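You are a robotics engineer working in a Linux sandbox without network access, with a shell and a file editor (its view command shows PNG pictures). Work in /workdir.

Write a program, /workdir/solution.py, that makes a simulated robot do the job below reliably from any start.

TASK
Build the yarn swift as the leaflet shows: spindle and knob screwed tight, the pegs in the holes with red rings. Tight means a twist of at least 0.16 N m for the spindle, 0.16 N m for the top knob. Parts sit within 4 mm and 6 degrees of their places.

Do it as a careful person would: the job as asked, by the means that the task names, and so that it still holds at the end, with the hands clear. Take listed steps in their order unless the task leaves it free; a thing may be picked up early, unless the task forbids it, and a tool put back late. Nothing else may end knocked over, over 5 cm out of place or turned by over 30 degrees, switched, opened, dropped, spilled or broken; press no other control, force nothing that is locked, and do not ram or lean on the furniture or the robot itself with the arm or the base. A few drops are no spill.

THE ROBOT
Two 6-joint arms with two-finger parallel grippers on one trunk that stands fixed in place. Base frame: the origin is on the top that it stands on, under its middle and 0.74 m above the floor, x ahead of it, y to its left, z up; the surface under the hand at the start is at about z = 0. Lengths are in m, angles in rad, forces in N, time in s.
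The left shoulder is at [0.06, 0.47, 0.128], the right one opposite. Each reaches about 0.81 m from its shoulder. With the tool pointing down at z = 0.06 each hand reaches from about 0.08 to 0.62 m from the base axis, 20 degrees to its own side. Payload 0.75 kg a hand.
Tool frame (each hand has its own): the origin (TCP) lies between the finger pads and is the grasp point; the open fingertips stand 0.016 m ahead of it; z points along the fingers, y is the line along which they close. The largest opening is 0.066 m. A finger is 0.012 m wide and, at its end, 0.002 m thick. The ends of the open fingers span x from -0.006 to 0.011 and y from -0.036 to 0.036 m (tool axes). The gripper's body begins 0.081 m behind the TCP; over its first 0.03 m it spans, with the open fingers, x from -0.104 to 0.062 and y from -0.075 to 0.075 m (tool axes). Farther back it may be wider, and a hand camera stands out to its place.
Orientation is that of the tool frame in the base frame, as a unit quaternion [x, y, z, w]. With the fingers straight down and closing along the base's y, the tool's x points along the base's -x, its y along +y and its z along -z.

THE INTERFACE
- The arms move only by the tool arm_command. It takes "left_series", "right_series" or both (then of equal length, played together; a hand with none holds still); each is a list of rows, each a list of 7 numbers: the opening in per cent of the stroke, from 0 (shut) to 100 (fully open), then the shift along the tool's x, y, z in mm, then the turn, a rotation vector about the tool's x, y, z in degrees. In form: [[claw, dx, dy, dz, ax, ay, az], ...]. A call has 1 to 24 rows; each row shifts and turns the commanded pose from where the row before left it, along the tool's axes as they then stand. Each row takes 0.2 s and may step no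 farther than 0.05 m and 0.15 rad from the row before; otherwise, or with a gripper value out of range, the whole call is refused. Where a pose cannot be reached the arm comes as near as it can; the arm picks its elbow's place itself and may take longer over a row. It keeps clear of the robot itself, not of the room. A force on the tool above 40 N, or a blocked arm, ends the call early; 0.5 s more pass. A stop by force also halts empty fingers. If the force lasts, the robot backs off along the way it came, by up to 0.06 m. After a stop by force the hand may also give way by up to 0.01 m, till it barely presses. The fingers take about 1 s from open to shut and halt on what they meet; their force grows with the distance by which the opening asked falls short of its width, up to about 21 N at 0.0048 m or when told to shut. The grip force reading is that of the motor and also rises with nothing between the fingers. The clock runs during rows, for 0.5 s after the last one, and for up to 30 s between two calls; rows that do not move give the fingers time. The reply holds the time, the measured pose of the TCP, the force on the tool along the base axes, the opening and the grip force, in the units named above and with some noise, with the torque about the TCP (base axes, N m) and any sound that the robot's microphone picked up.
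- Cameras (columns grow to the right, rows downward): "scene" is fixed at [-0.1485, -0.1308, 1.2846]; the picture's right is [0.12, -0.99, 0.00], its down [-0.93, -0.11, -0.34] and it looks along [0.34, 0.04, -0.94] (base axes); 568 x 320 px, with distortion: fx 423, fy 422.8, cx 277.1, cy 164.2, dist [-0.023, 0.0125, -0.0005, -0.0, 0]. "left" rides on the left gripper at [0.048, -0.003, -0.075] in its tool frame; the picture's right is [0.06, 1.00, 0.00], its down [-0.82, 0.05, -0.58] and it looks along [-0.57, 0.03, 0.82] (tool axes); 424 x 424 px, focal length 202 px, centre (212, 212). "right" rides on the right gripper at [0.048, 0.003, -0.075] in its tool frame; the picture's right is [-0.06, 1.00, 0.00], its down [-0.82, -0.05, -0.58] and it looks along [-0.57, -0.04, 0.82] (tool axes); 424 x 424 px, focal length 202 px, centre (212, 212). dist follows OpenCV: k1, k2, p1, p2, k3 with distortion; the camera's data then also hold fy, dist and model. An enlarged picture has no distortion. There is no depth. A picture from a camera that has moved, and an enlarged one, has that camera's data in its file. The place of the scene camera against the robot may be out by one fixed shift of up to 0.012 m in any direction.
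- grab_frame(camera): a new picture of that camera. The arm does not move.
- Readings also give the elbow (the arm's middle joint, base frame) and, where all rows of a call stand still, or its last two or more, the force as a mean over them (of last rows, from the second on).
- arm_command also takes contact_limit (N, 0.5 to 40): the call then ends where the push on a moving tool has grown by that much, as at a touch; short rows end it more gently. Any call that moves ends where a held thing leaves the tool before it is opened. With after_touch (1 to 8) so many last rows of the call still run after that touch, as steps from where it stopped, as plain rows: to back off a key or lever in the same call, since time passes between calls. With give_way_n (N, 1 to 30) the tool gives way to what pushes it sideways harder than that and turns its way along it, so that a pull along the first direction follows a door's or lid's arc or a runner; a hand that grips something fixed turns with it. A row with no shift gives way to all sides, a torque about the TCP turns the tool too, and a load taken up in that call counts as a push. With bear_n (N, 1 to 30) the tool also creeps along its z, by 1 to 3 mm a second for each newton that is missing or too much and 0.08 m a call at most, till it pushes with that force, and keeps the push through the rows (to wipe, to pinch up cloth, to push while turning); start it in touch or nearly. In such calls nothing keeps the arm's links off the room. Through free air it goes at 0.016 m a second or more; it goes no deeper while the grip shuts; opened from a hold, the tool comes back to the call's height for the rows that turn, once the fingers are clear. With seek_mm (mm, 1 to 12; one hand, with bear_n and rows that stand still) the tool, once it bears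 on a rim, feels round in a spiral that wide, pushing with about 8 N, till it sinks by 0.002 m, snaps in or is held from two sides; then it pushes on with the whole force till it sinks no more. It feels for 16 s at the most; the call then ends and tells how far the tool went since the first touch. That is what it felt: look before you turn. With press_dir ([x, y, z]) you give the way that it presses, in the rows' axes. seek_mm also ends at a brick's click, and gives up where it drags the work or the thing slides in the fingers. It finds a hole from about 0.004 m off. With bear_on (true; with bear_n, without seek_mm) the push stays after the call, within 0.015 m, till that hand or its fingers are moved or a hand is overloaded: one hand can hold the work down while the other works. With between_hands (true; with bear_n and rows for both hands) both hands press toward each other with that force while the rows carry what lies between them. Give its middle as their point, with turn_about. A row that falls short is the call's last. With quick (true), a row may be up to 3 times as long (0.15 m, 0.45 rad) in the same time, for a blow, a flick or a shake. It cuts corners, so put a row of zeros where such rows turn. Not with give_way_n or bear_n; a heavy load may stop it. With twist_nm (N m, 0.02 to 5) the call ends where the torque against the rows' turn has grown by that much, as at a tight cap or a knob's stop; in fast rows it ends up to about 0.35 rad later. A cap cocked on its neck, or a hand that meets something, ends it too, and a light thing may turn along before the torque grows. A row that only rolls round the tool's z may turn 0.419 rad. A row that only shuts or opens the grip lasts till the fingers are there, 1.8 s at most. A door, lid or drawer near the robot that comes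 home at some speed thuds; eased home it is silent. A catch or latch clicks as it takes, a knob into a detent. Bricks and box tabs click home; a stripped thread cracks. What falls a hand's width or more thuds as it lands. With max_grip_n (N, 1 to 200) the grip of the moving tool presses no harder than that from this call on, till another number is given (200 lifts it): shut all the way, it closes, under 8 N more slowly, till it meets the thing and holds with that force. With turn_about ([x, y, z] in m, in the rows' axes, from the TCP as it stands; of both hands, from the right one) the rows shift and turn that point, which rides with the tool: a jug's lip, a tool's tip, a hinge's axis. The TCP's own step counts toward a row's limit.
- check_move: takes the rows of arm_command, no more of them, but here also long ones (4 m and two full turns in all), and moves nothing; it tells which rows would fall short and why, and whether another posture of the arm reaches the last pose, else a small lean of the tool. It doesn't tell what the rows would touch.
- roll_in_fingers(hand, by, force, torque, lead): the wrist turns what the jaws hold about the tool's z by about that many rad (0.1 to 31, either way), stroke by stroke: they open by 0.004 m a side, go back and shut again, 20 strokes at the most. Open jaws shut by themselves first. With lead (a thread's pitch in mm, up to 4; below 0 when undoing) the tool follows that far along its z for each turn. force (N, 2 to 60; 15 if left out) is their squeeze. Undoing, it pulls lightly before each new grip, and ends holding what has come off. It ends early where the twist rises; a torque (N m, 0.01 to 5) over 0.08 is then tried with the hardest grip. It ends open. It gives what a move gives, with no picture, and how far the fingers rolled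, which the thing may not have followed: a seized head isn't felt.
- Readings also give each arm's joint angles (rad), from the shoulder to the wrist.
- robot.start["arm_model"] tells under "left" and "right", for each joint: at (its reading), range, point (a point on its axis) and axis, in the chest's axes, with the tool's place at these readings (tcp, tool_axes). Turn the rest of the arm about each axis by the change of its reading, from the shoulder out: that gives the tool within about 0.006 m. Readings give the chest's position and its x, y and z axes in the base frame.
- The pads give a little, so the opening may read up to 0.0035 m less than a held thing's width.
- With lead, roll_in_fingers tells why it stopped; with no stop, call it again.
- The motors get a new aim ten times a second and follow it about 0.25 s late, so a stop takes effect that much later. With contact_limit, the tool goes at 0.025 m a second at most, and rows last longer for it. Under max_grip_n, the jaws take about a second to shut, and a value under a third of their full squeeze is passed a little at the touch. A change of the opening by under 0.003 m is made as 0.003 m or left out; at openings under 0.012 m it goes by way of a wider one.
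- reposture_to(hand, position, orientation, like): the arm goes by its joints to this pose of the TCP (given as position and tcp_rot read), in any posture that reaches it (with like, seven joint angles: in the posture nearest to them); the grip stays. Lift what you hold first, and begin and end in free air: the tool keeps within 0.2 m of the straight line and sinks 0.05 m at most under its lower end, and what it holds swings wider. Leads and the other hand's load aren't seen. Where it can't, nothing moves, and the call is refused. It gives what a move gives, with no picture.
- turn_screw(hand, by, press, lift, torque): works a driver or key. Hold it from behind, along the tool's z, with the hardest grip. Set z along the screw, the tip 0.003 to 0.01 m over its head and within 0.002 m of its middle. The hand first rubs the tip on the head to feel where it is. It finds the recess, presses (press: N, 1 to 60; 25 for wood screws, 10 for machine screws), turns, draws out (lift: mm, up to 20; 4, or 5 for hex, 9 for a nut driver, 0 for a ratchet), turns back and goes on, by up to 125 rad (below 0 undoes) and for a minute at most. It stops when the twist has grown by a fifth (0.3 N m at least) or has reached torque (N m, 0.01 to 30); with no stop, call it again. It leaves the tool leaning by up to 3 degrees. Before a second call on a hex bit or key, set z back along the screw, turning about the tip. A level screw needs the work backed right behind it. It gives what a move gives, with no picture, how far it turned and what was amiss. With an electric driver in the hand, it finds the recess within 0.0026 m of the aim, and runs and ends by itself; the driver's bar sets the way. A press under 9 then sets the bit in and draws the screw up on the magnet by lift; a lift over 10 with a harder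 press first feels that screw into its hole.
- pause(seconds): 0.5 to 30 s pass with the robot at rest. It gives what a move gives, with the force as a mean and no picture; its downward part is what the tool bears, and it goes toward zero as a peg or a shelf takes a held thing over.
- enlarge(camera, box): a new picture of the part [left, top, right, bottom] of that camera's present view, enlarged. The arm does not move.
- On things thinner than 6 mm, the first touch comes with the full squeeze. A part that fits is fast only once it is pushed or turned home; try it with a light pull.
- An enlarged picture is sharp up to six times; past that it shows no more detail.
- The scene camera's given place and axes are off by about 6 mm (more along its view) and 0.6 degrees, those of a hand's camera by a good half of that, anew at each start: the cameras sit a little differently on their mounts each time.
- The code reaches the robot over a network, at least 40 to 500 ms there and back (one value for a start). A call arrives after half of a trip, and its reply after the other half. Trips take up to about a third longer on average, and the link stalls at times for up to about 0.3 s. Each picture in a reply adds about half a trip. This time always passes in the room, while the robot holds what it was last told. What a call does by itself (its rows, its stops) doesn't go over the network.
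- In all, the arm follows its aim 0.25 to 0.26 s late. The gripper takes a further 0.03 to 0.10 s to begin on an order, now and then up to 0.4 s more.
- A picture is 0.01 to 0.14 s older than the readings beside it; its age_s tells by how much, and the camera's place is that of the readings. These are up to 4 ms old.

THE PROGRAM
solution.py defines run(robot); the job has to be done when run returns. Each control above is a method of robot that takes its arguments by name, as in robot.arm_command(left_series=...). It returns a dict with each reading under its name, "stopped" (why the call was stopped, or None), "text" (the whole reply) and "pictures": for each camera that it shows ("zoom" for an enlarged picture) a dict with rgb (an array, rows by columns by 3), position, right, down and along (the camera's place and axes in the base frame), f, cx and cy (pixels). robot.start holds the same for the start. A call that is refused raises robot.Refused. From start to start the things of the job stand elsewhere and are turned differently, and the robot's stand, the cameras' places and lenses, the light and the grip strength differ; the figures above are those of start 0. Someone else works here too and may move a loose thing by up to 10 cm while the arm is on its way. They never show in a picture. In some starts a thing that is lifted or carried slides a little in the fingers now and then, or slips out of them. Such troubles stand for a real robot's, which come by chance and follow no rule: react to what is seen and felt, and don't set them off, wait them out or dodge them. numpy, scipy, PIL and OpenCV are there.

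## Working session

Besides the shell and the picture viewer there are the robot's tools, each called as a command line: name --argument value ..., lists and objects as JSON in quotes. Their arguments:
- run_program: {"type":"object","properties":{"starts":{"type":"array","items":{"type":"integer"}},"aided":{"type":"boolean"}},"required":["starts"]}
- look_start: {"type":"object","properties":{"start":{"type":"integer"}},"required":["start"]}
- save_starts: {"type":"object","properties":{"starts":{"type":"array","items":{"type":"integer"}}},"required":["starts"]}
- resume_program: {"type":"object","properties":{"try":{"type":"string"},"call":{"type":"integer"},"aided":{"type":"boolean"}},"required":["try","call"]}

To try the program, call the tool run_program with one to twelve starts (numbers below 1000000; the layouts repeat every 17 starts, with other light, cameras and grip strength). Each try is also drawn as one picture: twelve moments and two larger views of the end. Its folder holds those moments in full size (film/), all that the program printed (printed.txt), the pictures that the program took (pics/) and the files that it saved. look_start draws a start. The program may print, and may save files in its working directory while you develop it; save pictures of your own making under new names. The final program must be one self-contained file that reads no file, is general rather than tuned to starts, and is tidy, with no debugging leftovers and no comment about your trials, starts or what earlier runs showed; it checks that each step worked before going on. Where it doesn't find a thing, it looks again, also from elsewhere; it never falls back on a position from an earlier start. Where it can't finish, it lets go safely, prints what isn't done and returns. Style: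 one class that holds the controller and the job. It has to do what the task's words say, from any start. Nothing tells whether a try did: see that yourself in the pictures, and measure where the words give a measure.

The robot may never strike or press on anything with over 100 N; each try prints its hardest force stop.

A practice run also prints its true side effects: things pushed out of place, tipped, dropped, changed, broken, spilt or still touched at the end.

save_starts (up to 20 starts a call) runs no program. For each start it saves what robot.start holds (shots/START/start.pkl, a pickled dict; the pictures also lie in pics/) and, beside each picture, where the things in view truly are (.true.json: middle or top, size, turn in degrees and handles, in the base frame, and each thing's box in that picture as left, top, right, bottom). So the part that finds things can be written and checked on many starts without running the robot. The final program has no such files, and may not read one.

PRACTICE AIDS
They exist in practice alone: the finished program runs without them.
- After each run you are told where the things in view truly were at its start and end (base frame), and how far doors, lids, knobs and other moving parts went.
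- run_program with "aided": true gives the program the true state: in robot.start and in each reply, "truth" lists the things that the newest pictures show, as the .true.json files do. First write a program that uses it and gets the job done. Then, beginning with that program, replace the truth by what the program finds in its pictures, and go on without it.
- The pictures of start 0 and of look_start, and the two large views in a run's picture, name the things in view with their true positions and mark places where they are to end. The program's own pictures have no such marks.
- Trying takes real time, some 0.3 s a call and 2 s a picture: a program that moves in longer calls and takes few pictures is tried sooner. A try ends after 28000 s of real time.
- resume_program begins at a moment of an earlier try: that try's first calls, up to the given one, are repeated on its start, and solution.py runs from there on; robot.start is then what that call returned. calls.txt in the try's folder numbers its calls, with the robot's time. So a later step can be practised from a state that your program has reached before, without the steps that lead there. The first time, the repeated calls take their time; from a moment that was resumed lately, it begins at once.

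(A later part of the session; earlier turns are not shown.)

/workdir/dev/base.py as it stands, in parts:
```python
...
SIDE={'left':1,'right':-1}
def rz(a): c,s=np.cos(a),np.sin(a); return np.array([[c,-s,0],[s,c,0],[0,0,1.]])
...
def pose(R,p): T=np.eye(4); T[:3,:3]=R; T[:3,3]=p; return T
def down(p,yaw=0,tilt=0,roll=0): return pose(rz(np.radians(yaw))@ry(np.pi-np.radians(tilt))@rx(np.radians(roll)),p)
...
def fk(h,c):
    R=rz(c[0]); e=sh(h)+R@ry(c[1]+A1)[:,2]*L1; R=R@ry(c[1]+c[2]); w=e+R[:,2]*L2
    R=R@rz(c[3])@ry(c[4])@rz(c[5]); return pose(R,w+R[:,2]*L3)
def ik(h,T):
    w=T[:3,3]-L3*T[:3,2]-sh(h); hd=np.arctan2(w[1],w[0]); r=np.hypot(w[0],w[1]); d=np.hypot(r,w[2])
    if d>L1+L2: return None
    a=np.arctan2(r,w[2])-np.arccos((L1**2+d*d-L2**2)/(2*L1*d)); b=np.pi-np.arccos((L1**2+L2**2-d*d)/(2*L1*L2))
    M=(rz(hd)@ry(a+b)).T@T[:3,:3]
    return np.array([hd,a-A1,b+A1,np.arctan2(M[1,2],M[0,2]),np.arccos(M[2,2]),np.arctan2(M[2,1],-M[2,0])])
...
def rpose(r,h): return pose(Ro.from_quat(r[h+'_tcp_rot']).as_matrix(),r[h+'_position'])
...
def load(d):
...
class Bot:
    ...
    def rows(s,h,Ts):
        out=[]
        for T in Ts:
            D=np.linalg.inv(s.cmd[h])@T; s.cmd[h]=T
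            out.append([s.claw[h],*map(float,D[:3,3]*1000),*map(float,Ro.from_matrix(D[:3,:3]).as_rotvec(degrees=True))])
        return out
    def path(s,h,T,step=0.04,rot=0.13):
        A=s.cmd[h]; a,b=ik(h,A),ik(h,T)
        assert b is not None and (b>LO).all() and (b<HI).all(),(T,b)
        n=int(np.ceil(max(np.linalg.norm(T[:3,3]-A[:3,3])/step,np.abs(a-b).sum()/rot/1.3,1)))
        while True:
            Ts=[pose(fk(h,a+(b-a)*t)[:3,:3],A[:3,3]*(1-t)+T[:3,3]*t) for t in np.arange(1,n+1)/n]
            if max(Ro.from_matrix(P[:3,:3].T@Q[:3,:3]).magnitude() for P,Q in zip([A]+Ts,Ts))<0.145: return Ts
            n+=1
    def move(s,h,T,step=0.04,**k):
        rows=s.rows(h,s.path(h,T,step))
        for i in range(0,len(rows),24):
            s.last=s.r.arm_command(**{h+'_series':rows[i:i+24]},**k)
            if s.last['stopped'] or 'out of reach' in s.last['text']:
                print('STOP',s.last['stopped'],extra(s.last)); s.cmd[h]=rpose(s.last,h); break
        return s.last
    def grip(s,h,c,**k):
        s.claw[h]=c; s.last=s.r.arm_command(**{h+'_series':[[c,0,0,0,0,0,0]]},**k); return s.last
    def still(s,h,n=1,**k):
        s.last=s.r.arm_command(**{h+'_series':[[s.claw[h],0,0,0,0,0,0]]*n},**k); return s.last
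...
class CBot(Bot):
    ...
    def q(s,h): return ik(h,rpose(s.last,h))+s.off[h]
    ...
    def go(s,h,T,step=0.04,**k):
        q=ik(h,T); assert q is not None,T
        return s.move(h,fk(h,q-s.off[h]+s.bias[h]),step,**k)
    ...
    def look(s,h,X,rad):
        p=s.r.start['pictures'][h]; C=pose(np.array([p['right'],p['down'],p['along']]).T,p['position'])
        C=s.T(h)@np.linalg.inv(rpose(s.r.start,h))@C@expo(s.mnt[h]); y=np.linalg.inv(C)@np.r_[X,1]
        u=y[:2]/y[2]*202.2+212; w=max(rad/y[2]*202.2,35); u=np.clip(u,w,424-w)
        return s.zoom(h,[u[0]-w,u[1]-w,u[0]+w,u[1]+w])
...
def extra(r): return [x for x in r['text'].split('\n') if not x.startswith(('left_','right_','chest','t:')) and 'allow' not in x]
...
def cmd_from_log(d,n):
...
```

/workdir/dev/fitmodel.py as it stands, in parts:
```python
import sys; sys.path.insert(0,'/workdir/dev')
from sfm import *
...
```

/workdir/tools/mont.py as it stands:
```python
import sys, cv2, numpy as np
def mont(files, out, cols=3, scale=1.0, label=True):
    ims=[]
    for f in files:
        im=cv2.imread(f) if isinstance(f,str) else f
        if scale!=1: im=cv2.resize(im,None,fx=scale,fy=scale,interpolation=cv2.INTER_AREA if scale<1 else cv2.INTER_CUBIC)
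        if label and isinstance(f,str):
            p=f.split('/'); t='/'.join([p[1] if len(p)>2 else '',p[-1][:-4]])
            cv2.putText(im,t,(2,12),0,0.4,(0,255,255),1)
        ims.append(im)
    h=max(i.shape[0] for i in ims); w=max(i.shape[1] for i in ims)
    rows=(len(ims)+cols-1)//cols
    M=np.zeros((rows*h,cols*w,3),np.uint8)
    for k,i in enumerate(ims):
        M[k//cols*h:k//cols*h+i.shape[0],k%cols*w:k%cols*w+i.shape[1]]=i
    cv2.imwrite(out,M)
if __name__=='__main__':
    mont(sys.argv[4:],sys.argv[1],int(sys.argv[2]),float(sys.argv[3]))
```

View /workdir/view/a.png

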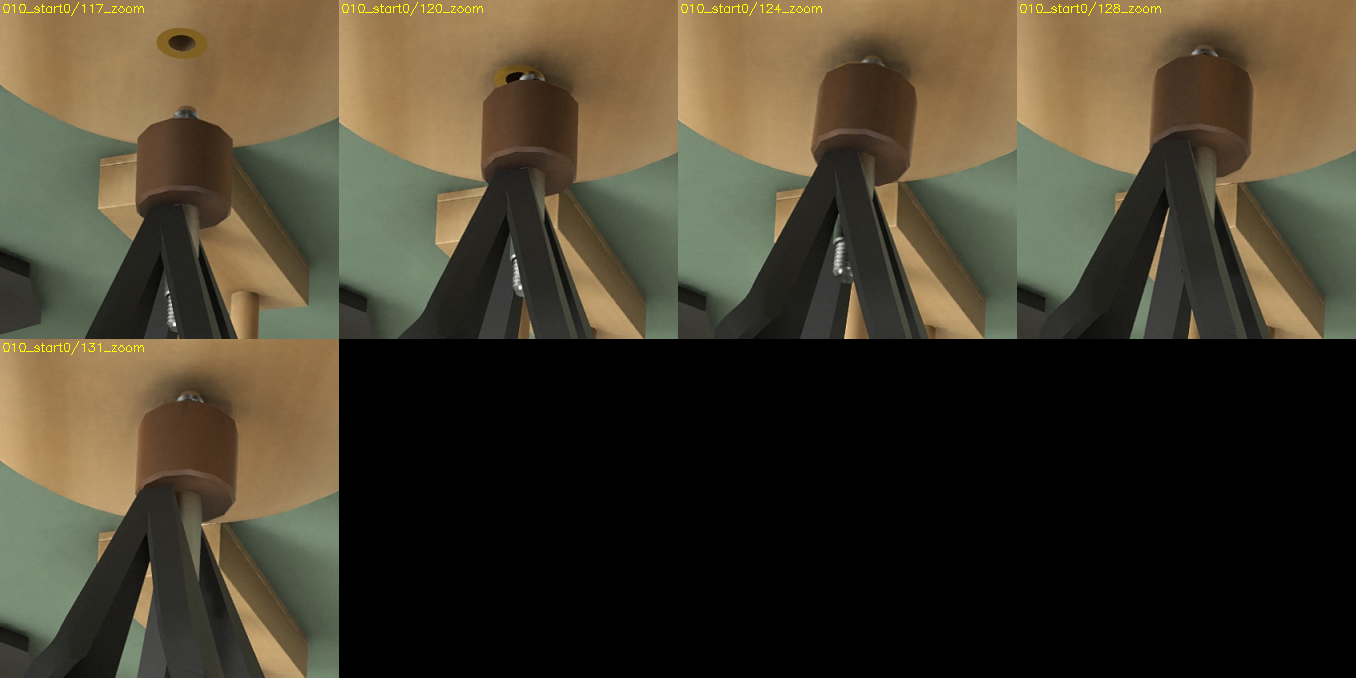

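```bash
cd /workdir; cat > solution.py <<'EOF'
import sys; sys.path.insert(0,'/workdir/dev')
from base import *
def run(robot):
    b=Bot(robot); out=open('out.txt','w',1); np.set_printoptions(precision=2,suppress=True,linewidth=200)
    h='right'; tr=lambda x,y,z:pose(np.eye(3),[x,y,z])
    b.move('left',down([0.25,0.3,0.28],0))
    T=down([0.26,-0.15,0.22],20); b.move(h,T); q=ik(h,T)
    qu=ik(h,tr(0,0,0.01)@T); dq=q-qu; print('dq/10mm',dq*1000,file=out); sg=np.where(dq>=-1e-4,1,-1)
    def call(qs):
        b.last=b.r.arm_command(**{h+'_series':b.rows(h,[fk(h,x) for x in qs])})
        M=rpose(b.last,h); return np.r_[(M[:3,3]-T[:3,3])*1000,(ik(h,M)-q)*1000]
    def back(z,m): 
        d=ik(h,tr(0,0,z)@T)-q; return q+np.where(np.abs(d)<m,-sg*m,d)
    S={'A vertical 20, 5 rows':[back(0.02*a,0) for a in (1,1,.8,.6,.4,.2,0)],
       'B 20+side .035, 5 rows':[back(0.02*a,0.035*a) for a in (1,1,.8,.6,.4,.2,0)],
       'C same slow':[back(0.02*a,0.035*a) for a in (1,1,.8,.6,.45,.35,.27,.2,.15,.11,.08,.05,.03,.015,0)],
       'D same fast':[back(0.02*a,0.035*a) for a in (1,1,0)],
       'E joints .035':[q-sg*0.035*a for a in (1,1,.6,.3,.1,0)]}
    for k,qs in S.items():
        E=[];F=[]
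        for i in range(7):
            e=call(qs); E.append(e)
            if k[0] in 'BC': F.append(call([ik(h,tr(0,0,-0.001*j)@T) for j in range(1,5)])-e)
        E=np.array(E); print(k,'\n mean',E[1:].mean(0),'\n std ',E[1:].std(0),file=out)
        if F: print(' then 4mm: mean',np.mean(F,0),'\n           std ',np.std(F,0),file=out)
    for i in range(4):
        t=b.last['t']; P=tr(0.02*(i%2),0,0.03*(i%2))@T
        b.last=b.r.reposture_to(hand=h,position=P[:3,3].tolist(),orientation=Ro.from_matrix(P[:3,:3]).as_quat().tolist())
        print('reposture',b.last['t']-t,(rpose(b.last,h)[:3,3]-P[:3,3])*1000,extra(b.last),file=out)
EOF
```

```text
(no output)
```

run_program --starts '[0,6]'

```text
start 0: the program ran to its end; ended at 121 s after 55 calls; force stops 0; side effects: none; picture: runs/011_start0/film.png
truly, at the start (base frame, m): swift foot middle [0.237, -0.147, 0.017], turned 88.0 degrees; thick washer middle [0.53, 0.14, 0.004], turned -84.0 degrees; pale arm middle [0.417, -0.111, 0.021], turned -86.0 degrees; dark arm middle [0.481, -0.106, 0.021], turned -86.0 degrees; yarn peg middle [0.304, 0.094, 0.061], turned 70.0 degrees; yarn peg middle [0.27, 0.0, 0.061], turned 70.0 degrees; yarn peg middle [0.244, -0.303, 0.061], turned 115.0 degrees; yarn peg middle [0.287, -0.394, 0.061], turned 115.0 degrees; spindle middle [0.253, 0.215, 0.015], turned -112.0 degrees; top knob middle [0.389, -0.392, 0.012], turned -100.0 degrees; spindle rack middle [0.287, 0.047, 0.012], turned -110.0 degrees; arm rest middle [0.449, -0.108, 0.006], turned -86.0 degrees; peg holder middle [0.266, -0.349, 0.012], turned -65.0 degrees; leaflet middle [0.638, -0.136, 0.133], turned -87.0 degrees
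truly, at the end (base frame, m): swift foot middle [0.237, -0.147, 0.017], turned 88.0 degrees; thick washer middle [0.53, 0.14, 0.004], turned -84.0 degrees; pale arm middle [0.417, -0.111, 0.021], turned -86.0 degrees; dark arm middle [0.481, -0.106, 0.021], turned -86.0 degrees; yarn peg middle [0.304, 0.094, 0.061], turned 70.0 degrees; yarn peg middle [0.27, 0.0, 0.061], turned 70.0 degrees; yarn peg middle [0.244, -0.303, 0.061], turned 115.0 degrees; yarn peg middle [0.287, -0.394, 0.061], turned 115.0 degrees; spindle middle [0.253, 0.215, 0.015], turned -112.0 degrees; top knob middle [0.389, -0.392, 0.012], turned -100.0 degrees; arm rest middle [0.449, -0.108, 0.006], turned -86.0 degrees; peg holder middle [0.266, -0.349, 0.012], turned -65.0 degrees; spindle rack middle [0.287, 0.047, 0.012], turned -110.0 degrees; eye white middle [0.298, 0.429, 0.006], turned -90.0 degrees; lid frame middle [0.413, 0.455, 0.015], turned -90.0 degrees; frame rest middle [0.413, 0.455, 0.005], turned -90.0 degrees

start 6: the program ran to its end; ended at 126 s after 55 calls; force stops 0; side effects: none; picture: runs/011_start6/film.png
truly, at the start (base frame, m): swift foot middle [0.234, -0.088, 0.017], turned -93.0 degrees; thick washer middle [0.535, 0.091, 0.004], turned 118.0 degrees; pale arm middle [0.358, -0.064, 0.021], turned -92.0 degrees; dark arm middle [0.422, -0.066, 0.021], turned -92.0 degrees; yarn peg middle [0.187, 0.191, 0.061], turned 101.0 degrees; yarn peg middle [0.206, 0.093, 0.061], turned 101.0 degrees; yarn peg middle [0.21, -0.269, 0.061], turned 113.0 degrees; yarn peg middle [0.248, -0.361, 0.061], turned 113.0 degrees; spindle middle [0.361, 0.175, 0.015], turned -104.0 degrees; top knob middle [0.368, -0.418, 0.012],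 turned -24.0 degrees; arm rest middle [0.39, -0.065, 0.006], turned -92.0 degrees; spindle rack middle [0.197, 0.142, 0.012], turned -79.0 degrees; peg holder middle [0.229, -0.315, 0.012], turned -67.0 degrees; leaflet middle [0.586, -0.223, 0.133], turned -92.0 degrees; eye white middle [0.248, 0.479, 0.006], turned -90.0 degrees; lid frame middle [0.363, 0.505, 0.015], turned -90.0 degrees
truly, at the end (base frame, m): swift foot middle [0.234, -0.088, 0.017], turned -93.0 degrees; thick washer middle [0.535, 0.091, 0.004], turned 118.0 degrees; pale arm middle [0.358, -0.064, 0.021], turned -92.0 degrees; dark arm middle [0.422, -0.066, 0.021], turned -92.0 degrees; yarn peg middle [0.187, 0.191, 0.061], turned 101.0 degrees; yarn peg middle [0.206, 0.093, 0.061], turned 101.0 degrees; yarn peg middle [0.21, -0.269, 0.061], turned 113.0 degrees; yarn peg middle [0.248, -0.361, 0.061], turned 113.0 degrees; spindle middle [0.361, 0.175, 0.015], turned -104.0 degrees; top knob middle [0.368, -0.418, 0.012], turned -24.0 degrees; arm rest middle [0.39, -0.065, 0.006], turned -92.0 degrees; peg holder middle [0.229, -0.315, 0.012], turned -67.0 degrees; spindle rack middle [0.197, 0.142, 0.012], turned -79.0 degrees; eye white middle [0.248, 0.479, 0.006], turned -90.0 degrees; leaflet middle [0.586, -0.223, 0.133], turned -92.0 degrees; lid frame middle [0.363, 0.505, 0.015], turned -90.0 degrees
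```

```bash
cd /workdir; cat runs/011_start*/out.txt
```

```text
dq/10mm [  0.    -0.09  33.44   0.   -33.36  -0.  ]
A vertical 20, 5 rows 
 mean [ 1.02  0.83  1.18  1.34  2.26 -6.78 -4.64  1.71  6.02] 
 std  [0.16 0.18 0.47 0.31 0.44 1.66 0.52 2.42 1.97]
B 20+side .035, 5 rows 
 mean [  2.03  -1.32   3.58  -0.28  -9.34  -0.13 -11.6   -4.06   4.15] 
 std  [0.64 0.45 0.6  1.09 2.15 0.97 1.3  1.9  2.4 ]
 then 4mm: mean [ -0.33   0.27  -4.43   0.72   2.37  11.77   0.76 -11.14   1.13] 
           std  [0.38 0.37 0.64 1.03 1.21 2.64 1.36 1.98 1.16]
C same slow 
 mean [  1.57   0.13   2.88   2.32  -6.05  -1.92 -10.69  -5.59   7.08] 
 std  [0.58 0.3  0.21 1.07 1.46 1.22 1.7  1.66 1.63]
 then 4mm: mean [ -0.59  -0.06  -4.54   0.69   1.67  13.01   1.03 -10.69   1.08] 
           std  [0.41 0.65 0.32 0.73 1.32 2.07 1.11 2.83 1.13]
D same fast 
 mean [ -0.62  -0.72   4.82   6.04 -11.74  -1.27 -10.67   0.42   9.1 ] 
 std  [1.05 0.89 0.68 3.08 2.84 5.27 1.37 3.53 2.81]
E joints .035 
 mean [ 0.95 -0.8   2.52  1.46 -8.44  2.26 -8.91 -5.36  6.21] 
 std  [0.59 0.67 0.66 2.06 2.08 1.81 0.46 2.15 3.55]
reposture 1.0999999999999943 [-0.4  0.3 -2.5] []
reposture 1.2999999999999972 [-2.3 -1.  -7.6] []
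reposture 1.2999999999999972 [ 2.5  0.3 -9.8] []
reposture 1.3000000000000114 [-2.3 -1.3 -7.8] []
dq/10mm [  0.    -0.09  33.44   0.   -33.36  -0.  ]
A vertical 20, 5 rows 
 mean [ 1.5   0.85 -0.67  0.45  7.87 -7.69 -4.97  3.88  6.12] 
 std  [0.13 0.25 0.67 0.49 1.09 2.64 1.03 1.75 1.07]
B 20+side .035, 5 rows 
 mean [ 1.25 -1.02  4.47 -0.96 -7.87 -4.96 -6.2   2.3  -2.59] 
 std  [0.22 0.16 0.36 0.69 0.88 1.33 0.82 1.04 2.21]
 then 4mm: mean [ -0.03   0.43  -4.27   0.44   1.82  11.96   0.43 -12.99   1.07] 
           std  [0.22 0.39 0.53 0.25 0.96 2.29 0.62 1.45 0.92]
C same slow 
 mean [  0.77  -1.     4.13   0.12 -10.75  -0.23  -6.14  -2.62  -0.5 ] 
 std  [0.2  0.31 0.31 1.26 0.68 1.51 1.94 1.71 2.13]
 then 4mm: mean [ -0.01   0.46  -4.41   0.57   1.56  12.76   0.21 -14.13   0.36] 
           std  [0.22 0.53 0.62 1.27 0.94 2.62 0.93 1.38 1.7 ]
D same fast 
 mean [-0.3  -0.12  4.52  3.   -9.87 -2.62 -4.71 -0.72 -2.2 ] 
 std  [0.44 0.55 0.65 1.81 1.36 2.73 2.34 2.5  1.96]
E joints .035 
 mean [ -0.25  -0.98   3.37   1.29 -11.79   3.59  -3.98  -4.34   1.37] 
 std  [0.43 0.29 0.27 1.35 2.19 2.4  0.79 3.61 2.41]
reposture 1.2000000000000028 [-1.2  0.5 -2.5] []
reposture 1.2999999999999972 [-1.9 -1.  -7.7] []
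reposture 1.4000000000000057 [ 2.1  0.9 -9.4] []
reposture 1.3999999999999915 [-2.4 -1.7 -7.6] []
```

```bash
cd /workdir; cat >> dev/base.py <<'EOF'

def tr(x,y,z): return pose(np.eye(3),[x,y,z])
def land(s,h,T,tol=0.0005,tip=(0,0,0),axis=(0,0,-1.),n=6,up=0.015,m=0.032,out=None):
    axis=np.array(axis); tip=np.r_[tip,1]; q=ik(h,T); d=ik(h,tr(*(-axis*up))@T)-q; d=np.where(np.abs(d)<m,np.where(d>1e-4,m,-m),d); hist=[]
    for i in range(n):
        qc=q-s.off[h]+s.bias[h]
        s.last=s.r.arm_command(**{h+'_series':s.rows(h,[fk(h,qc+d*a) for a in (1,1,.7,.45,.25,.1,0)])})
        e=((s.T(h)-T)@tip)[:3]; lat=np.linalg.norm(e-axis*(e@axis)); hist.append((round(float(lat*1000),1),round(float(e@axis*1000),1)))
        if lat<tol and abs(e@axis)<0.0015: break
        s.bias[h]=s.bias[h]+(q-s.q(h))*(1 if i==0 else 0.7)
    if out: print('land',hist,(e*1000).round(1),file=out)
CBot.land=land
def resync(s,h): s.cmd[h]=fk(h,ik(h,rpose(s.last,h))+s.bias[h])
CBot.resync=resync
def absolute(s,h,T):
    P=fk(h,ik(h,T)-s.off[h]); s.last=s.r.reposture_to(hand=h,position=P[:3,3].tolist(),orientation=Ro.from_matrix(P[:3,:3]).as_quat().tolist()); s.cmd[h]=P; s.bias[h]=np.zeros(6)
CBot.absolute=absolute
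def resumed(robot,d=None,n=0):
    st0=load('/workdir/runs/009_start0')[0][2]
    class R0:
        start=st0; Refused=robot.Refused
        def __getattr__(s,n): return getattr(robot,n)
    b=CBot(R0())
    if d: b.cmd,b.claw,_=cmd_from_log(d,n)
    b.last=b.r.pause(seconds=0.5)
    if not d:
        for h in SIDE: b.resync(h); b.claw[h]=0 if b.last[h+'_gripper_force']>3 else b.last[h+'_finger_gap']/0.00066
    out=open('out.txt','w',1); np.set_printoptions(precision=2,suppress=True,linewidth=200)
    def st(tag,h): print(tag,'t',b.last['t'],(b.T(h)[:3,3]*1000).round(1),'q7',b.q(h)[5].round(2),b.last[h+'_finger_gap'],b.last[h+'_gripper_force'],b.last[h+'_force'],b.last[h+'_ft_torque'],[x[:150] for x in extra(b.last)],file=out)
    return b,out,st
EOF
cat > solution.py <<'EOF'
import sys; sys.path.insert(0,'/workdir/dev')
from base import *
def run(robot):
    b,out,st=resumed(robot,'/workdir/runs/009_start0',96)
    F=np.array([0.2338,-0.1506,0.034]); h='right'
    def see(): b.look('left',F+[0,0,0.02],0.03)
    T=down([0.2355,-0.1505,0.094],20)
    b.land(h,T,n=2,out=out); T[2,3]=0.088; b.land(h,T,out=out); see()
    b.last=b.r.arm_command(right_series=[[0,0,0,2,0,0,0]]*8,contact_limit=3); st('touch','right'); see()
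    b.last=b.r.arm_command(right_series=[[0,0,0,0,0,0,0]]*10,bear_n=6); st('bear','right'); see()
    b.last=b.r.roll_in_fingers(hand='right',by=6.28,force=20,torque=0.2,lead=1.25); st('roll','right'); see()
    b.last=b.r.roll_in_fingers(hand='right',by=12.5,force=20,torque=0.2,lead=1.25); st('roll','right'); see()
EOF
```

```text
(no output)
```

resume_program --try "009_start0" --call 96

```text
start 0: the program ran to its end; ended at 194 s after 14 calls; force stops 0; side effects: none; picture: runs/012_start0/film.png
truly, at the start (base frame, m): swift foot middle [0.237, -0.147, 0.017], turned 88.0 degrees; thick washer middle [0.53, 0.14, 0.004], turned -84.0 degrees; pale arm middle [0.417, -0.111, 0.021], turned -86.0 degrees; dark arm middle [0.481, -0.106, 0.021], turned -86.0 degrees; yarn peg middle [0.304, 0.094, 0.061], turned 70.0 degrees; yarn peg middle [0.27, 0.0, 0.061], turned 70.0 degrees; yarn peg middle [0.244, -0.303, 0.061], turned 115.0 degrees; yarn peg middle [0.287, -0.394, 0.061], turned 115.0 degrees; spindle middle [0.253, 0.215, 0.015], turned -112.0 degrees; top knob middle [0.389, -0.392, 0.012], turned -100.0 degrees; spindle rack middle [0.287, 0.047, 0.012], turned -110.0 degrees; arm rest middle [0.449, -0.108, 0.006], turned -86.0 degrees; peg holder middle [0.266, -0.349, 0.012], turned -65.0 degrees; leaflet middle [0.638, -0.136, 0.133], turned -87.0 degrees
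truly, at the end (base frame, m): swift foot middle [0.236, -0.149, 0.017], turned 85.0 degrees; thick washer middle [0.53, 0.14, 0.004], turned -84.0 degrees; pale arm middle [0.417, -0.111, 0.021], turned -86.0 degrees; dark arm middle [0.481, -0.106, 0.021], turned -86.0 degrees; yarn peg middle [0.304, 0.094, 0.061], turned 70.0 degrees; yarn peg middle [0.27, 0.0, 0.061], turned 70.0 degrees; yarn peg middle [0.244, -0.303, 0.061], turned 115.0 degrees; yarn peg middle [0.287, -0.394, 0.061], turned 115.0 degrees; spindle middle [0.236, -0.149, 0.065], turned -59.0 degrees; top knob middle [0.389, -0.392, 0.012], turned -100.0 degrees; spindle rack middle [0.287, 0.047, 0.012], turned -110.0 degrees; peg holder middle [0.266, -0.349, 0.012], turned -65.0 degrees; arm rest middle [0.449, -0.108, 0.006], turned -86.0 degrees; leaflet middle [0.638, -0.136, 0.133], turned -87.0 degrees
```

```bash
cd /workdir; cat runs/012_start0/out.txt; python3 tools/mont.py view/a.png 5 0.65 $(ls runs/012_start0/pics/*zoom.png | tail -5)
```

```text
land [(3.7, -4.0), (1.5, 1.1)] [-0.8 -1.3 -1.1]
land [(0.9, -0.0), (0.4, 0.5)] [-0.4  0.1 -0.5]
touch t 141.4 [ 234.  -149.9   84. ] q7 0.73 0.0087 21.1 [1.7, 2.0, 1.8] [0.04, -0.06, -0.01] ["stopped in row 5 (right hand): the force on the tool changed by as much as was asked; the commanded pose now lies on the row's line, as far along as t"]
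bear t 144.9 [ 234.4 -150.3   83.7] q7 0.73 0.0087 21.2 [1.0, 0.8, 7.5] [-0.09, -0.02, -0.02] []
roll t 168.2 [ 233.8 -151.6   84.9] q7 0.29 0.0159 0.1 [0.2, -0.4, -1.0] [0.01, -0.06, -0.05] ['fingers rolled: 2.496', 'strokes: 4', 'stopped: it turns too hard, or the strokes slip, at about 0.11 N m']
roll t 193.6 [ 234.2 -152.8   83.9] q7 2.22 0.0159 0.0 [0.3, 0.2, -0.4] [0.03, -0.06, -0.01] ['fingers rolled: 4.869', 'strokes: 4', 'stopped: it turns too hard, or the strokes slip, at about 0.11 N m']
```

View /workdir/view/a.png

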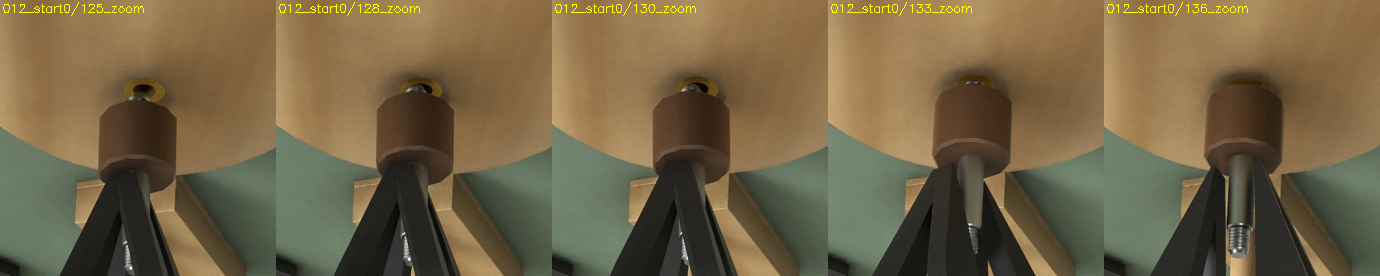

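```bash
cd /workdir; tail -2 runs/012_start0/calls.txt; cat > solution.py <<'EOF'
import sys; sys.path.insert(0,'/workdir/dev')
from base import *
def run(robot):
    b,out,st=resumed(robot)
    F=np.array([0.2328,-0.1526,0.034]); h='right'
    def see(): b.look('left',F+[0,0,0.02],0.03)
    b.grip(h,70); b.move(h,tr(0,0,0.04)@b.cmd[h])
    def at(q7,z):
        T=down([F[0],F[1],z],0); q=ik(h,T); q[5]=q7; return fk(h,q)
    b.absolute(h,at(b.q(h)[5],0.13)); st('abs',h)
    def roll(a,n,**k):
        b.last=b.r.arm_command(right_series=[[b.claw[h],0,0,0,0,0,float(np.degrees(a/n))]]*n,**k); b.cmd[h]=b.cmd[h]@pose(rz(a),[0,0,0])
    roll(-2.6-b.q(h)[5],14)
    b.land(h,at(-2.6,0.085),out=out); b.go(h,at(-2.6,0.059),0.005); st('down',h); b.look(h,F+[0,0,0.03],0.04); see()
    for i in range(6):
        b.grip(h,0); st('grip',h)
        b.last=b.r.arm_command(right_series=[[0,0,0,0,0,0,20]]*15,bear_n=6,twist_nm=0.12); st('stroke',h); see()
        if b.last['stopped']: break
        b.grip(h,65); roll(-np.radians(300),13); st('back',h)
    b.still(h,3); st('still',h)
    for i in range(4):
        b.last=b.r.arm_command(right_series=[[0,0,0,0,0,0,1]]*2,bear_n=10); st('inch',h)
    see()
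EOF
```

```text
109 193.6 s roll_in_fingers
110 194.0 s enlarge
```

resume_program --try "012_start0" --call 110

```text
start 0: the program ran to its end; ended at 248 s after 29 calls; force stops 0; side effects: swift foot is still touched; swift spindle is still touched; picture: runs/013_start0/film.png
truly, at the start (base frame, m): swift foot middle [0.237, -0.147, 0.017], turned 88.0 degrees; thick washer middle [0.53, 0.14, 0.004], turned -84.0 degrees; pale arm middle [0.417, -0.111, 0.021], turned -86.0 degrees; dark arm middle [0.481, -0.106, 0.021], turned -86.0 degrees; yarn peg middle [0.304, 0.094, 0.061], turned 70.0 degrees; yarn peg middle [0.27, 0.0, 0.061], turned 70.0 degrees; yarn peg middle [0.244, -0.303, 0.061], turned 115.0 degrees; yarn peg middle [0.287, -0.394, 0.061], turned 115.0 degrees; spindle middle [0.253, 0.215, 0.015], turned -112.0 degrees; top knob middle [0.389, -0.392, 0.012], turned -100.0 degrees; spindle rack middle [0.287, 0.047, 0.012], turned -110.0 degrees; arm rest middle [0.449, -0.108, 0.006], turned -86.0 degrees; peg holder middle [0.266, -0.349, 0.012], turned -65.0 degrees; leaflet middle [0.638, -0.136, 0.133], turned -87.0 degrees
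truly, at the end (base frame, m): swift foot middle [0.236, -0.149, 0.017], turned 85.0 degrees; thick washer middle [0.53, 0.14, 0.004], turned -84.0 degrees; pale arm middle [0.417, -0.111, 0.021], turned -86.0 degrees; dark arm middle [0.481, -0.106, 0.021], turned -86.0 degrees; yarn peg middle [0.304, 0.094, 0.061], turned 70.0 degrees; yarn peg middle [0.27, 0.0, 0.061], turned 70.0 degrees; yarn peg middle [0.244, -0.303, 0.061], turned 115.0 degrees; yarn peg middle [0.287, -0.394, 0.061], turned 115.0 degrees; spindle middle [0.236, -0.149, 0.062], turned -37.0 degrees; top knob middle [0.389, -0.392, 0.012], turned -100.0 degrees; spindle rack middle [0.287, 0.047, 0.012], turned -110.0 degrees; peg holder middle [0.266, -0.349, 0.012], turned -65.0 degrees; arm rest middle [0.449, -0.108, 0.006], turned -86.0 degrees; leaflet middle [0.638, -0.136, 0.133], turned -87.0 degrees
```

```bash
cd /workdir; cat runs/013_start0/out.txt; python3 tools/mont.py view/a.png 5 0.65 $(ls runs/013_start0/pics/*zoom.png | tail -10)
```

```text
abs t 199.8 [ 233.4 -155.7  119.5] q7 2.22 0.0459 0.2 [0.2, 1.8, -1.3] [0.07, -0.02, -0.07] []
land [(1.9, 2.1), (0.5, 0.1)] [-0.4 -0.3 -0.1]
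down t 210.3 [ 232.7 -152.    60. ] q7 -2.59 0.0459 0.1 [-0.8, 0.2, 1.6] [-0.06, 0.02, 0.01] []
grip t 213.1 [ 232.7 -152.6   58.5] q7 -2.59 0.0288 20.6 [-0.2, -2.6, 3.3] [0.04, -0.06, -0.01] []
stroke t 218.6 [ 233.7 -153.3   57.5] q7 2.63 0.0288 21.2 [-1.0, -4.1, 7.3] [0.05, -0.05, 0.06] []
back t 224.0 [ 232.2 -153.1   54.1] q7 -2.59 0.0429 0.0 [0.1, 0.2, 0.3] [-0.07, 0.03, -0.04] []
grip t 225.5 [ 231.8 -153.1   54.1] q7 -2.6 0.0288 21.3 [-0.8, -1.3, 0.5] [0.06, 0.0, 0.02] []
stroke t 230.2 [ 233.7 -154.2   52.7] q7 2.63 0.0288 20.6 [-0.2, -1.8, 6.2] [0.04, -0.11, 0.08] []
back t 235.7 [ 232.6 -153.3   51.5] q7 -2.59 0.0429 0.0 [-0.4, 0.7, 0.9] [-0.04, -0.01, -0.02] []
grip t 237.0 [ 231.9 -153.3   51.6] q7 -2.6 0.0288 20.7 [0.9, 0.7, 0.6] [0.05, 0.04, 0.01] []
stroke t 239.8 [ 232.9 -150.5   51.4] q7 -0.98 0.0288 21.1 [0.1, -0.7, 2.2] [0.07, -0.09, -0.05] ['stopped in row 6 (right hand): the torque grew by the amount asked; the commanded pose is now the measured one']
still t 242.0 [ 232.9 -150.5   51.4] q7 -0.98 0.0288 20.9 [-0.4, 0.2, -0.6] [0.0, -0.11, -0.03] []
inch t 243.3 [ 233.1 -150.4   51.2] q7 -0.95 0.0288 21.0 [-3.5, -6.3, 17.0] [-0.41, 0.22, 0.13] []
inch t 244.6 [ 233.1 -150.3   51.3] q7 -0.92 0.0288 21.2 [-1.1, -1.8, 9.3] [-0.32, 0.25, 0.07] []
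inch t 245.9 [ 233.2 -150.3   51.3] q7 -0.88 0.0288 21.1 [-2.0, -2.2, 11.6] [-0.38, 0.35, 0.13] []
inch t 247.2 [ 233.3 -150.3   51.3] q7 -0.85 0.0288 20.9 [-0.3, -2.2, 10.4] [-0.39, 0.3, 0.14] []
```

View /workdir/view/a.png

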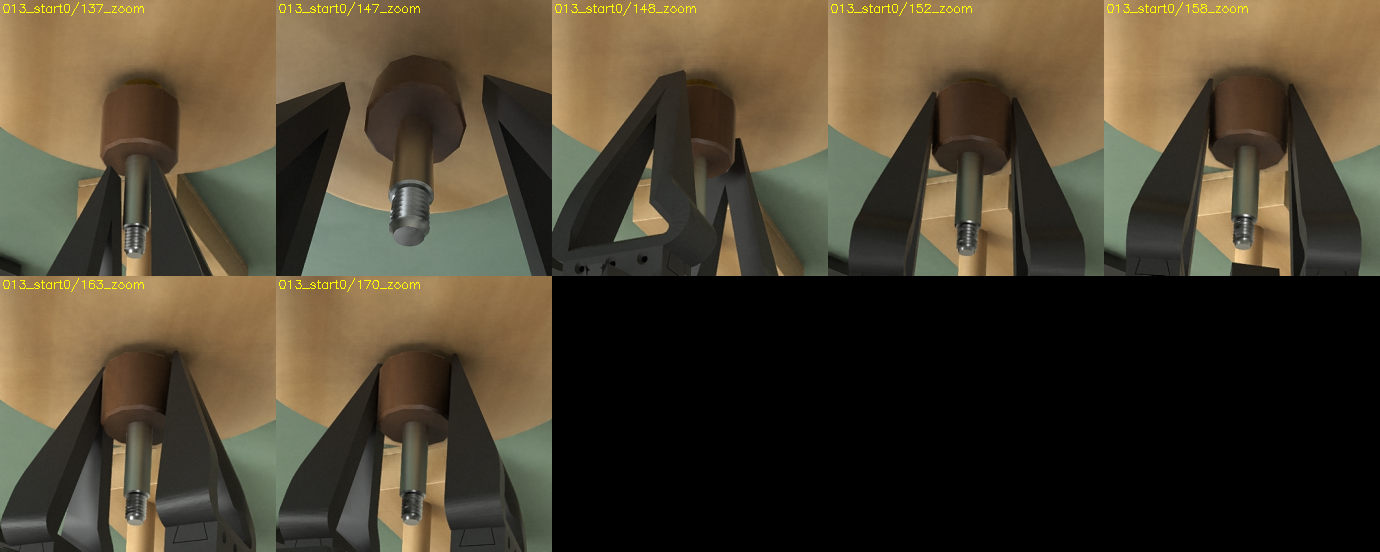

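```bash
cd /workdir; tail -1 runs/013_start0/calls.txt; cat > solution.py <<'EOF'
import sys; sys.path.insert(0,'/workdir/dev')
from base import *
def run(robot):
    b,out,st=resumed(robot)
    F=np.array([0.2328,-0.1526,0.034]); h='right'
    def see(): b.look('left',F+[0,0,0.02],0.03)
    b.grip(h,70); b.move(h,tr(0,0,0.04)@b.cmd[h])
    def at(q7,z):
        T=down([F[0],F[1],z],0); q=ik(h,T); q[5]=q7; return fk(h,q)
    b.absolute(h,at(b.q(h)[5],0.13)); st('abs',h)
    def roll(a,n,dz=0,**k):
        b.last=b.r.arm_command(right_series=[[b.claw[h],0,0,dz*1000/n,0,0,float(np.degrees(a/n))]]*n,**k); b.cmd[h]=b.cmd[h]@pose(rz(a),[0,0,dz])
    roll(-2.6-b.q(h)[5],14)
    b.land(h,at(-2.6,0.085),out=out); b.go(h,at(-2.6,0.057),0.005); st('down',h)
    for i in range(3):
        b.grip(h,0); st('grip',h)
        roll(0,2,0.004); st('press',h)
        roll(np.radians(300),20,0.00125,twist_nm=0.1); st('stroke',h); see()
        if b.last['stopped']: break
        roll(0,2,-0.00525); b.grip(h,65); roll(-np.radians(300),13); st('back',h)
    b.still(h,3); st('still',h)
    roll(0,4,0.012); st('press',h)
    for i in range(30):
        b.last=b.r.arm_command(right_series=[[0,0,0,0,0,0,1.5]]*2); print(round(np.degrees(b.q(h)[5]),1),b.last['right_ft_torque'][2],b.last['right_force'][2],b.last['right_finger_gap'],extra(b.last),file=out)
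    see()
EOF
```

```text
139 247.6 s enlarge
```

resume_program --try "013_start0" --call 139

```text
start 0: the program ran to its end; ended at 356 s after 63 calls; force stops 0; side effects: swift foot is still touched; swift spindle is still touched; picture: runs/014_start0/film.png
truly, at the start (base frame, m): swift foot middle [0.237, -0.147, 0.017], turned 88.0 degrees; thick washer middle [0.53, 0.14, 0.004], turned -84.0 degrees; pale arm middle [0.417, -0.111, 0.021], turned -86.0 degrees; dark arm middle [0.481, -0.106, 0.021], turned -86.0 degrees; yarn peg middle [0.304, 0.094, 0.061], turned 70.0 degrees; yarn peg middle [0.27, 0.0, 0.061], turned 70.0 degrees; yarn peg middle [0.244, -0.303, 0.061], turned 115.0 degrees; yarn peg middle [0.287, -0.394, 0.061], turned 115.0 degrees; spindle middle [0.253, 0.215, 0.015], turned -112.0 degrees; top knob middle [0.389, -0.392, 0.012], turned -100.0 degrees; spindle rack middle [0.287, 0.047, 0.012], turned -110.0 degrees; arm rest middle [0.449, -0.108, 0.006], turned -86.0 degrees; peg holder middle [0.266, -0.349, 0.012], turned -65.0 degrees; leaflet middle [0.638, -0.136, 0.133], turned -87.0 degrees
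truly, at the end (base frame, m): swift foot middle [0.235, -0.147, 0.017], turned 84.0 degrees; thick washer middle [0.53, 0.14, 0.004], turned -84.0 degrees; pale arm middle [0.417, -0.111, 0.021], turned -86.0 degrees; dark arm middle [0.481, -0.106, 0.021], turned -86.0 degrees; yarn peg middle [0.304, 0.094, 0.061], turned 70.0 degrees; yarn peg middle [0.27, 0.0, 0.061], turned 70.0 degrees; yarn peg middle [0.244, -0.303, 0.061], turned 115.0 degrees; yarn peg middle [0.287, -0.394, 0.061], turned 115.0 degrees; spindle middle [0.235, -0.147, 0.06], turned -102.0 degrees; top knob middle [0.389, -0.392, 0.012], turned -100.0 degrees; spindle rack middle [0.287, 0.047, 0.012], turned -110.0 degrees; peg holder middle [0.266, -0.349, 0.012], turned -65.0 degrees; arm rest middle [0.449, -0.108, 0.006], turned -86.0 degrees; leaflet middle [0.638, -0.136, 0.133], turned -87.0 degrees
```

```bash
cd /workdir; cat runs/014_start0/out.txt
```

```text
abs t 253.5 [ 230.4 -156.6  116.5] q7 -0.84 0.0456 0.1 [-0.3, -0.2, -1.3] [0.0, -0.01, -0.03] []
land [(2.9, 2.1), (1.3, 0.7), (0.5, -0.9), (1.6, -0.4), (1.2, -0.1), (0.6, 0.4)] [ 0.6  0.  -0.4]
down t 273.3 [ 232.7 -151.5   56.7] q7 -2.59 0.0456 0.1 [1.2, -0.3, 1.1] [-0.06, 0.0, 0.02] []
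grip t 274.6 [ 232.8 -152.6   54.6] q7 -2.6 0.0285 21.1 [0.8, 0.3, 1.7] [-0.14, -0.17, -0.02] []
press t 275.9 [ 232.7 -152.5   54.5] q7 -2.6 0.0285 21.1 [1.0, -1.4, 7.0] [-0.22, -0.02, 0.04] []
stroke t 280.8 [ 233.7 -153.1   52.9] q7 2.63 0.0285 21.2 [-0.3, -4.8, 10.6] [-0.08, -0.07, 0.11] []
back t 287.5 [ 230.1 -153.3   53. ] q7 -2.58 0.0423 0.0 [-0.2, -0.7, -0.5] [0.03, 0.02, -0.07] []
grip t 289.1 [ 230.3 -153.7   53. ] q7 -2.59 0.0285 20.8 [0.5, -0.8, 1.0] [-0.04, -0.02, -0.04] []
press t 290.4 [ 230.2 -153.6   53. ] q7 -2.59 0.0285 21.4 [-1.4, -2.0, 9.1] [-0.15, 0.03, -0.05] []
stroke t 299.4 [ 232.8 -155.5   51.7] q7 2.63 0.0282 20.5 [1.5, -5.7, 8.4] [-0.09, 0.07, 0.05] []
back t 306.1 [ 230. -154.   52.] q7 -2.59 0.0432 0.0 [-1.0, -2.1, -1.4] [0.03, -0.07, -0.02] []
grip t 307.4 [ 229.7 -154.    52. ] q7 -2.59 0.0282 20.9 [-1.1, -1.7, -0.3] [-0.01, -0.05, 0.05] []
press t 308.7 [ 229.7 -153.9   52. ] q7 -2.59 0.0282 20.9 [-2.2, -4.1, 4.9] [-0.12, -0.02, 0.01] []
stroke t 312.0 [ 230.9 -149.5   51.7] q7 -1.01 0.0282 21.0 [0.1, 0.0, 0.2] [0.06, -0.04, -0.06] ['stopped in row 7 (right hand): the torque grew by the amount asked; the commanded pose is now the measured one']
still t 314.1 [ 230.9 -149.5   51.7] q7 -1.01 0.0282 21.3 [0.7, 0.3, 0.4] [-0.05, -0.01, -0.05] []
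press t 315.8 [ 230.8 -149.4   51.5] q7 -1.02 0.0282 20.8 [-3.8, -7.2, 21.5] [-0.66, 0.59, 0.06] []
-56.1 0.27 19.4 0.0285 []
-53.2 0.23 21.2 0.0282 []
-50.2 0.23 20.7 0.0282 []
-47.1 0.24 21.2 0.0282 []
-43.8 0.22 21.8 0.0282 []
-41.0 0.24 19.7 0.0282 []
-37.5 0.23 18.5 0.0282 []
-34.8 0.24 18.9 0.0282 []
-32.1 0.19 21.4 0.0282 []
-29.0 0.17 19.6 0.0282 []
-25.7 0.15 20.1 0.0282 []
-23.0 0.22 18.1 0.0282 []
-20.0 0.18 19.5 0.0282 []
-16.8 0.22 18.5 0.0282 []
-14.4 0.2 18.8 0.0282 []
-10.7 0.22 18.6 0.0282 []
-8.2 0.23 19.9 0.0282 []
-4.9 0.24 23.2 0.0282 []
-2.4 0.24 18.7 0.0282 []
1.4 0.17 20.5 0.0282 []
4.4 0.15 19.6 0.0282 []
7.2 0.16 17.7 0.0282 []
10.4 0.14 18.9 0.0282 []
13.6 0.16 19.1 0.0282 []
15.9 0.18 18.8 0.0282 []
18.7 0.24 20.2 0.0282 []
21.4 0.24 19.6 0.0282 []
24.7 0.32 20.5 0.0282 []
27.8 0.28 20.0 0.0282 []
30.5 0.3 19.4 0.0282 []
```

```bash
cd /workdir; tail -1 runs/014_start0/calls.txt; cat > solution.py <<'EOF'
import sys; sys.path.insert(0,'/workdir/dev')
from base import *
def run(robot):
    b,out,st=resumed(robot)
    F=np.array([0.2320,-0.1506,0.034]); h='right'
    def see(): b.look('left',F+[0,0,0.0],0.09)
    b.grip(h,70); b.move(h,tr(0,0,0.05)@b.cmd[h])
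    def at(q7,z):
        T=down([F[0],F[1],z],0); q=ik(h,T); q[5]=q7; return fk(h,q)
    b.absolute(h,at(b.q(h)[5],0.13)); st('abs',h)
    def roll(a,n,dz=0,**k):
        b.last=b.r.arm_command(right_series=[[b.claw[h],0,0,dz*1000/n,0,0,float(np.degrees(a/n))]]*n,**k); b.cmd[h]=b.cmd[h]@pose(rz(a),[0,0,dz])
    roll(-1.55-b.q(h)[5],14)
    b.land(h,at(-1.55,0.085),out=out); b.go(h,at(-1.55,0.062),0.005); st('down',h)
    def inch(a,n):
        for i in range(n):
            b.last=b.r.arm_command(right_series=[[b.claw[h],0,0,0,0,0,a/2]]*2); print('%.1f %.2f %.0f %.1f %.1f'%(np.degrees(b.q(h)[5]),b.last['right_ft_torque'][2],b.last['right_force'][2],b.last['right_finger_gap']*1000,b.T(h)[2,3]*1000),*extra(b.last),file=out,end=' | ')
        print(file=out)
    inch(3,5); inch(-3,5)
    b.grip(h,0); st('grip',h); roll(0,2,0.006); st('press',h); see()
    inch(3,20); see(); inch(10,14); see(); inch(-3,20); see()
EOF
```

```text
202 355.8 s enlarge
```

resume_program --try "014_start0" --call 202

```text
start 0: the program ran to its end; ended at 471 s after 82 calls; force stops 0; side effects: swift spindle is still touched; picture: runs/015_start0/film.png
truly, at the start (base frame, m): swift foot middle [0.237, -0.147, 0.017], turned 88.0 degrees; thick washer middle [0.53, 0.14, 0.004], turned -84.0 degrees; pale arm middle [0.417, -0.111, 0.021], turned -86.0 degrees; dark arm middle [0.481, -0.106, 0.021], turned -86.0 degrees; yarn peg middle [0.304, 0.094, 0.061], turned 70.0 degrees; yarn peg middle [0.27, 0.0, 0.061], turned 70.0 degrees; yarn peg middle [0.244, -0.303, 0.061], turned 115.0 degrees; yarn peg middle [0.287, -0.394, 0.061], turned 115.0 degrees; spindle middle [0.253, 0.215, 0.015], turned -112.0 degrees; top knob middle [0.389, -0.392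, 0.012], turned -100.0 degrees; spindle rack middle [0.287, 0.047, 0.012], turned -110.0 degrees; arm rest middle [0.449, -0.108, 0.006], turned -86.0 degrees; peg holder middle [0.266, -0.349, 0.012], turned -65.0 degrees; leaflet middle [0.638, -0.136, 0.133], turned -87.0 degrees
truly, at the end (base frame, m): swift foot middle [0.234, -0.148, 0.017], turned 84.0 degrees; thick washer middle [0.53, 0.14, 0.004], turned -84.0 degrees; pale arm middle [0.417, -0.111, 0.021], turned -86.0 degrees; dark arm middle [0.481, -0.106, 0.021], turned -86.0 degrees; yarn peg middle [0.304, 0.094, 0.061], turned 70.0 degrees; yarn peg middle [0.27, 0.0, 0.061], turned 70.0 degrees; yarn peg middle [0.244, -0.303, 0.061], turned 115.0 degrees; yarn peg middle [0.287, -0.394, 0.061], turned 115.0 degrees; spindle middle [0.234, -0.148, 0.059], turned 116.0 degrees; top knob middle [0.389, -0.392, 0.012], turned -100.0 degrees; spindle rack middle [0.287, 0.047, 0.012], turned -110.0 degrees; peg holder middle [0.266, -0.349, 0.012], turned -65.0 degrees; arm rest middle [0.449, -0.108, 0.006], turned -86.0 degrees; leaflet middle [0.638, -0.136, 0.133], turned -87.0 degrees
```

```bash
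cd /workdir; cat runs/015_start0/out.txt;  python3 tools/mont.py view/a.png 4 0.75 $(ls runs/015_start0/pics/*zoom.png | tail -4)
```

```text
abs t 362.4 [ 231.  -155.7  116.8] q7 0.55 0.0462 0.1 [0.9, -0.6, -2.5] [0.0, 0.03, 0.05] []
land [(3.7, 2.1), (0.8, -0.9), (0.8, 0.4), (1.2, -0.2), (0.7, 0.0), (0.8, -0.4)] [-0.3 -0.8  0.4]
down t 381.9 [ 231.2 -150.8   62.2] q7 -1.55 0.0462 0.2 [0.4, 0.1, 0.7] [-0.03, 0.01, 0.03] []
-85.9 0.04 0 46.2 58.9 | -83.1 0.05 -0 46.2 58.8 | -79.9 0.05 1 46.2 58.7 | -76.9 0.02 0 46.2 58.4 | -73.9 0.06 -1 46.2 58.4 | 
-76.3 -0.01 0 46.2 58.4 | -79.6 0.00 -1 46.2 58.4 | -81.9 -0.07 1 46.2 58.3 | -85.4 -0.03 -0 46.2 58.3 | -88.6 -0.04 -0 46.2 58.1 | 
grip t 396.5 [ 229.9 -150.5   58.1] q7 -1.55 0.0282 21.1 [-0.6, -1.7, 2.7] [-0.04, -0.05, -0.05] []
press t 397.8 [ 229.9 -150.4   58. ] q7 -1.55 0.0282 21.6 [-2.4, -4.2, 14.3] [-0.24, 0.06, -0.02] []
-85.8 0.01 10 28.2 58.0 | -83.0 0.04 10 28.2 57.9 | -79.7 0.02 12 28.2 58.1 | -77.2 0.08 11 28.2 58.1 | -74.2 0.07 12 28.2 58.1 | -71.1 0.08 10 28.2 58.1 | -68.3 0.05 8 28.2 58.1 | -65.4 0.08 9 28.2 57.7 | -61.9 0.08 9 28.2 57.7 | -59.4 0.04 9 28.2 57.7 | -56.3 0.07 10 28.2 57.7 | -53.1 0.08 8 28.2 57.6 | -50.0 0.08 10 28.2 57.8 | -46.9 0.07 10 28.2 57.8 | -43.4 0.09 7 28.2 57.8 | -40.9 0.05 5 28.2 57.8 | -38.0 0.05 10 28.2 57.6 | -34.6 0.04 6 28.2 57.6 | -32.1 0.07 11 28.2 57.6 | -28.5 0.09 6 28.2 57.6 | 
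-19.2 0.10 7 28.2 57.6 | -9.6 0.12 6 28.2 57.5 | 0.7 0.05 5 28.2 57.4 | 10.5 0.03 9 28.2 57.3 | 20.6 0.08 9 28.2 57.5 | 30.9 0.07 5 28.2 57.5 | 40.9 0.11 8 28.2 57.2 | 50.9 0.10 6 28.2 57.2 | 61.2 0.06 6 28.2 57.4 | 70.6 0.10 10 28.2 57.3 | 81.2 0.06 10 28.2 57.4 | 91.0 0.08 10 28.2 57.3 | 101.0 0.10 9 28.2 57.2 | 111.0 0.10 11 28.2 57.1 | 
108.6 -0.09 9 28.2 57.1 | 105.8 -0.11 9 28.2 57.2 | 103.1 -0.07 6 28.2 57.2 | 99.8 -0.07 6 28.2 57.2 | 97.0 -0.03 4 28.2 57.2 | 94.0 -0.06 7 28.2 57.2 | 91.0 -0.08 5 28.2 57.2 | 87.9 -0.06 7 28.2 57.1 | 84.8 -0.04 10 28.2 57.1 | 81.8 -0.02 8 28.2 57.0 | 78.6 -0.03 8 28.2 57.1 | 75.9 -0.02 9 28.2 57.1 | 72.9 -0.07 10 28.2 57.1 | 69.8 -0.06 7 28.2 57.1 | 66.8 -0.06 9 28.2 57.2 | 64.1 -0.09 5 28.2 57.2 | 60.9 -0.05 7 28.2 57.3 | 58.1 -0.09 5 28.2 57.3 | 55.0 -0.10 8 28.2 57.1 | 52.2 -0.07 4 28.2 57.1 | 
```

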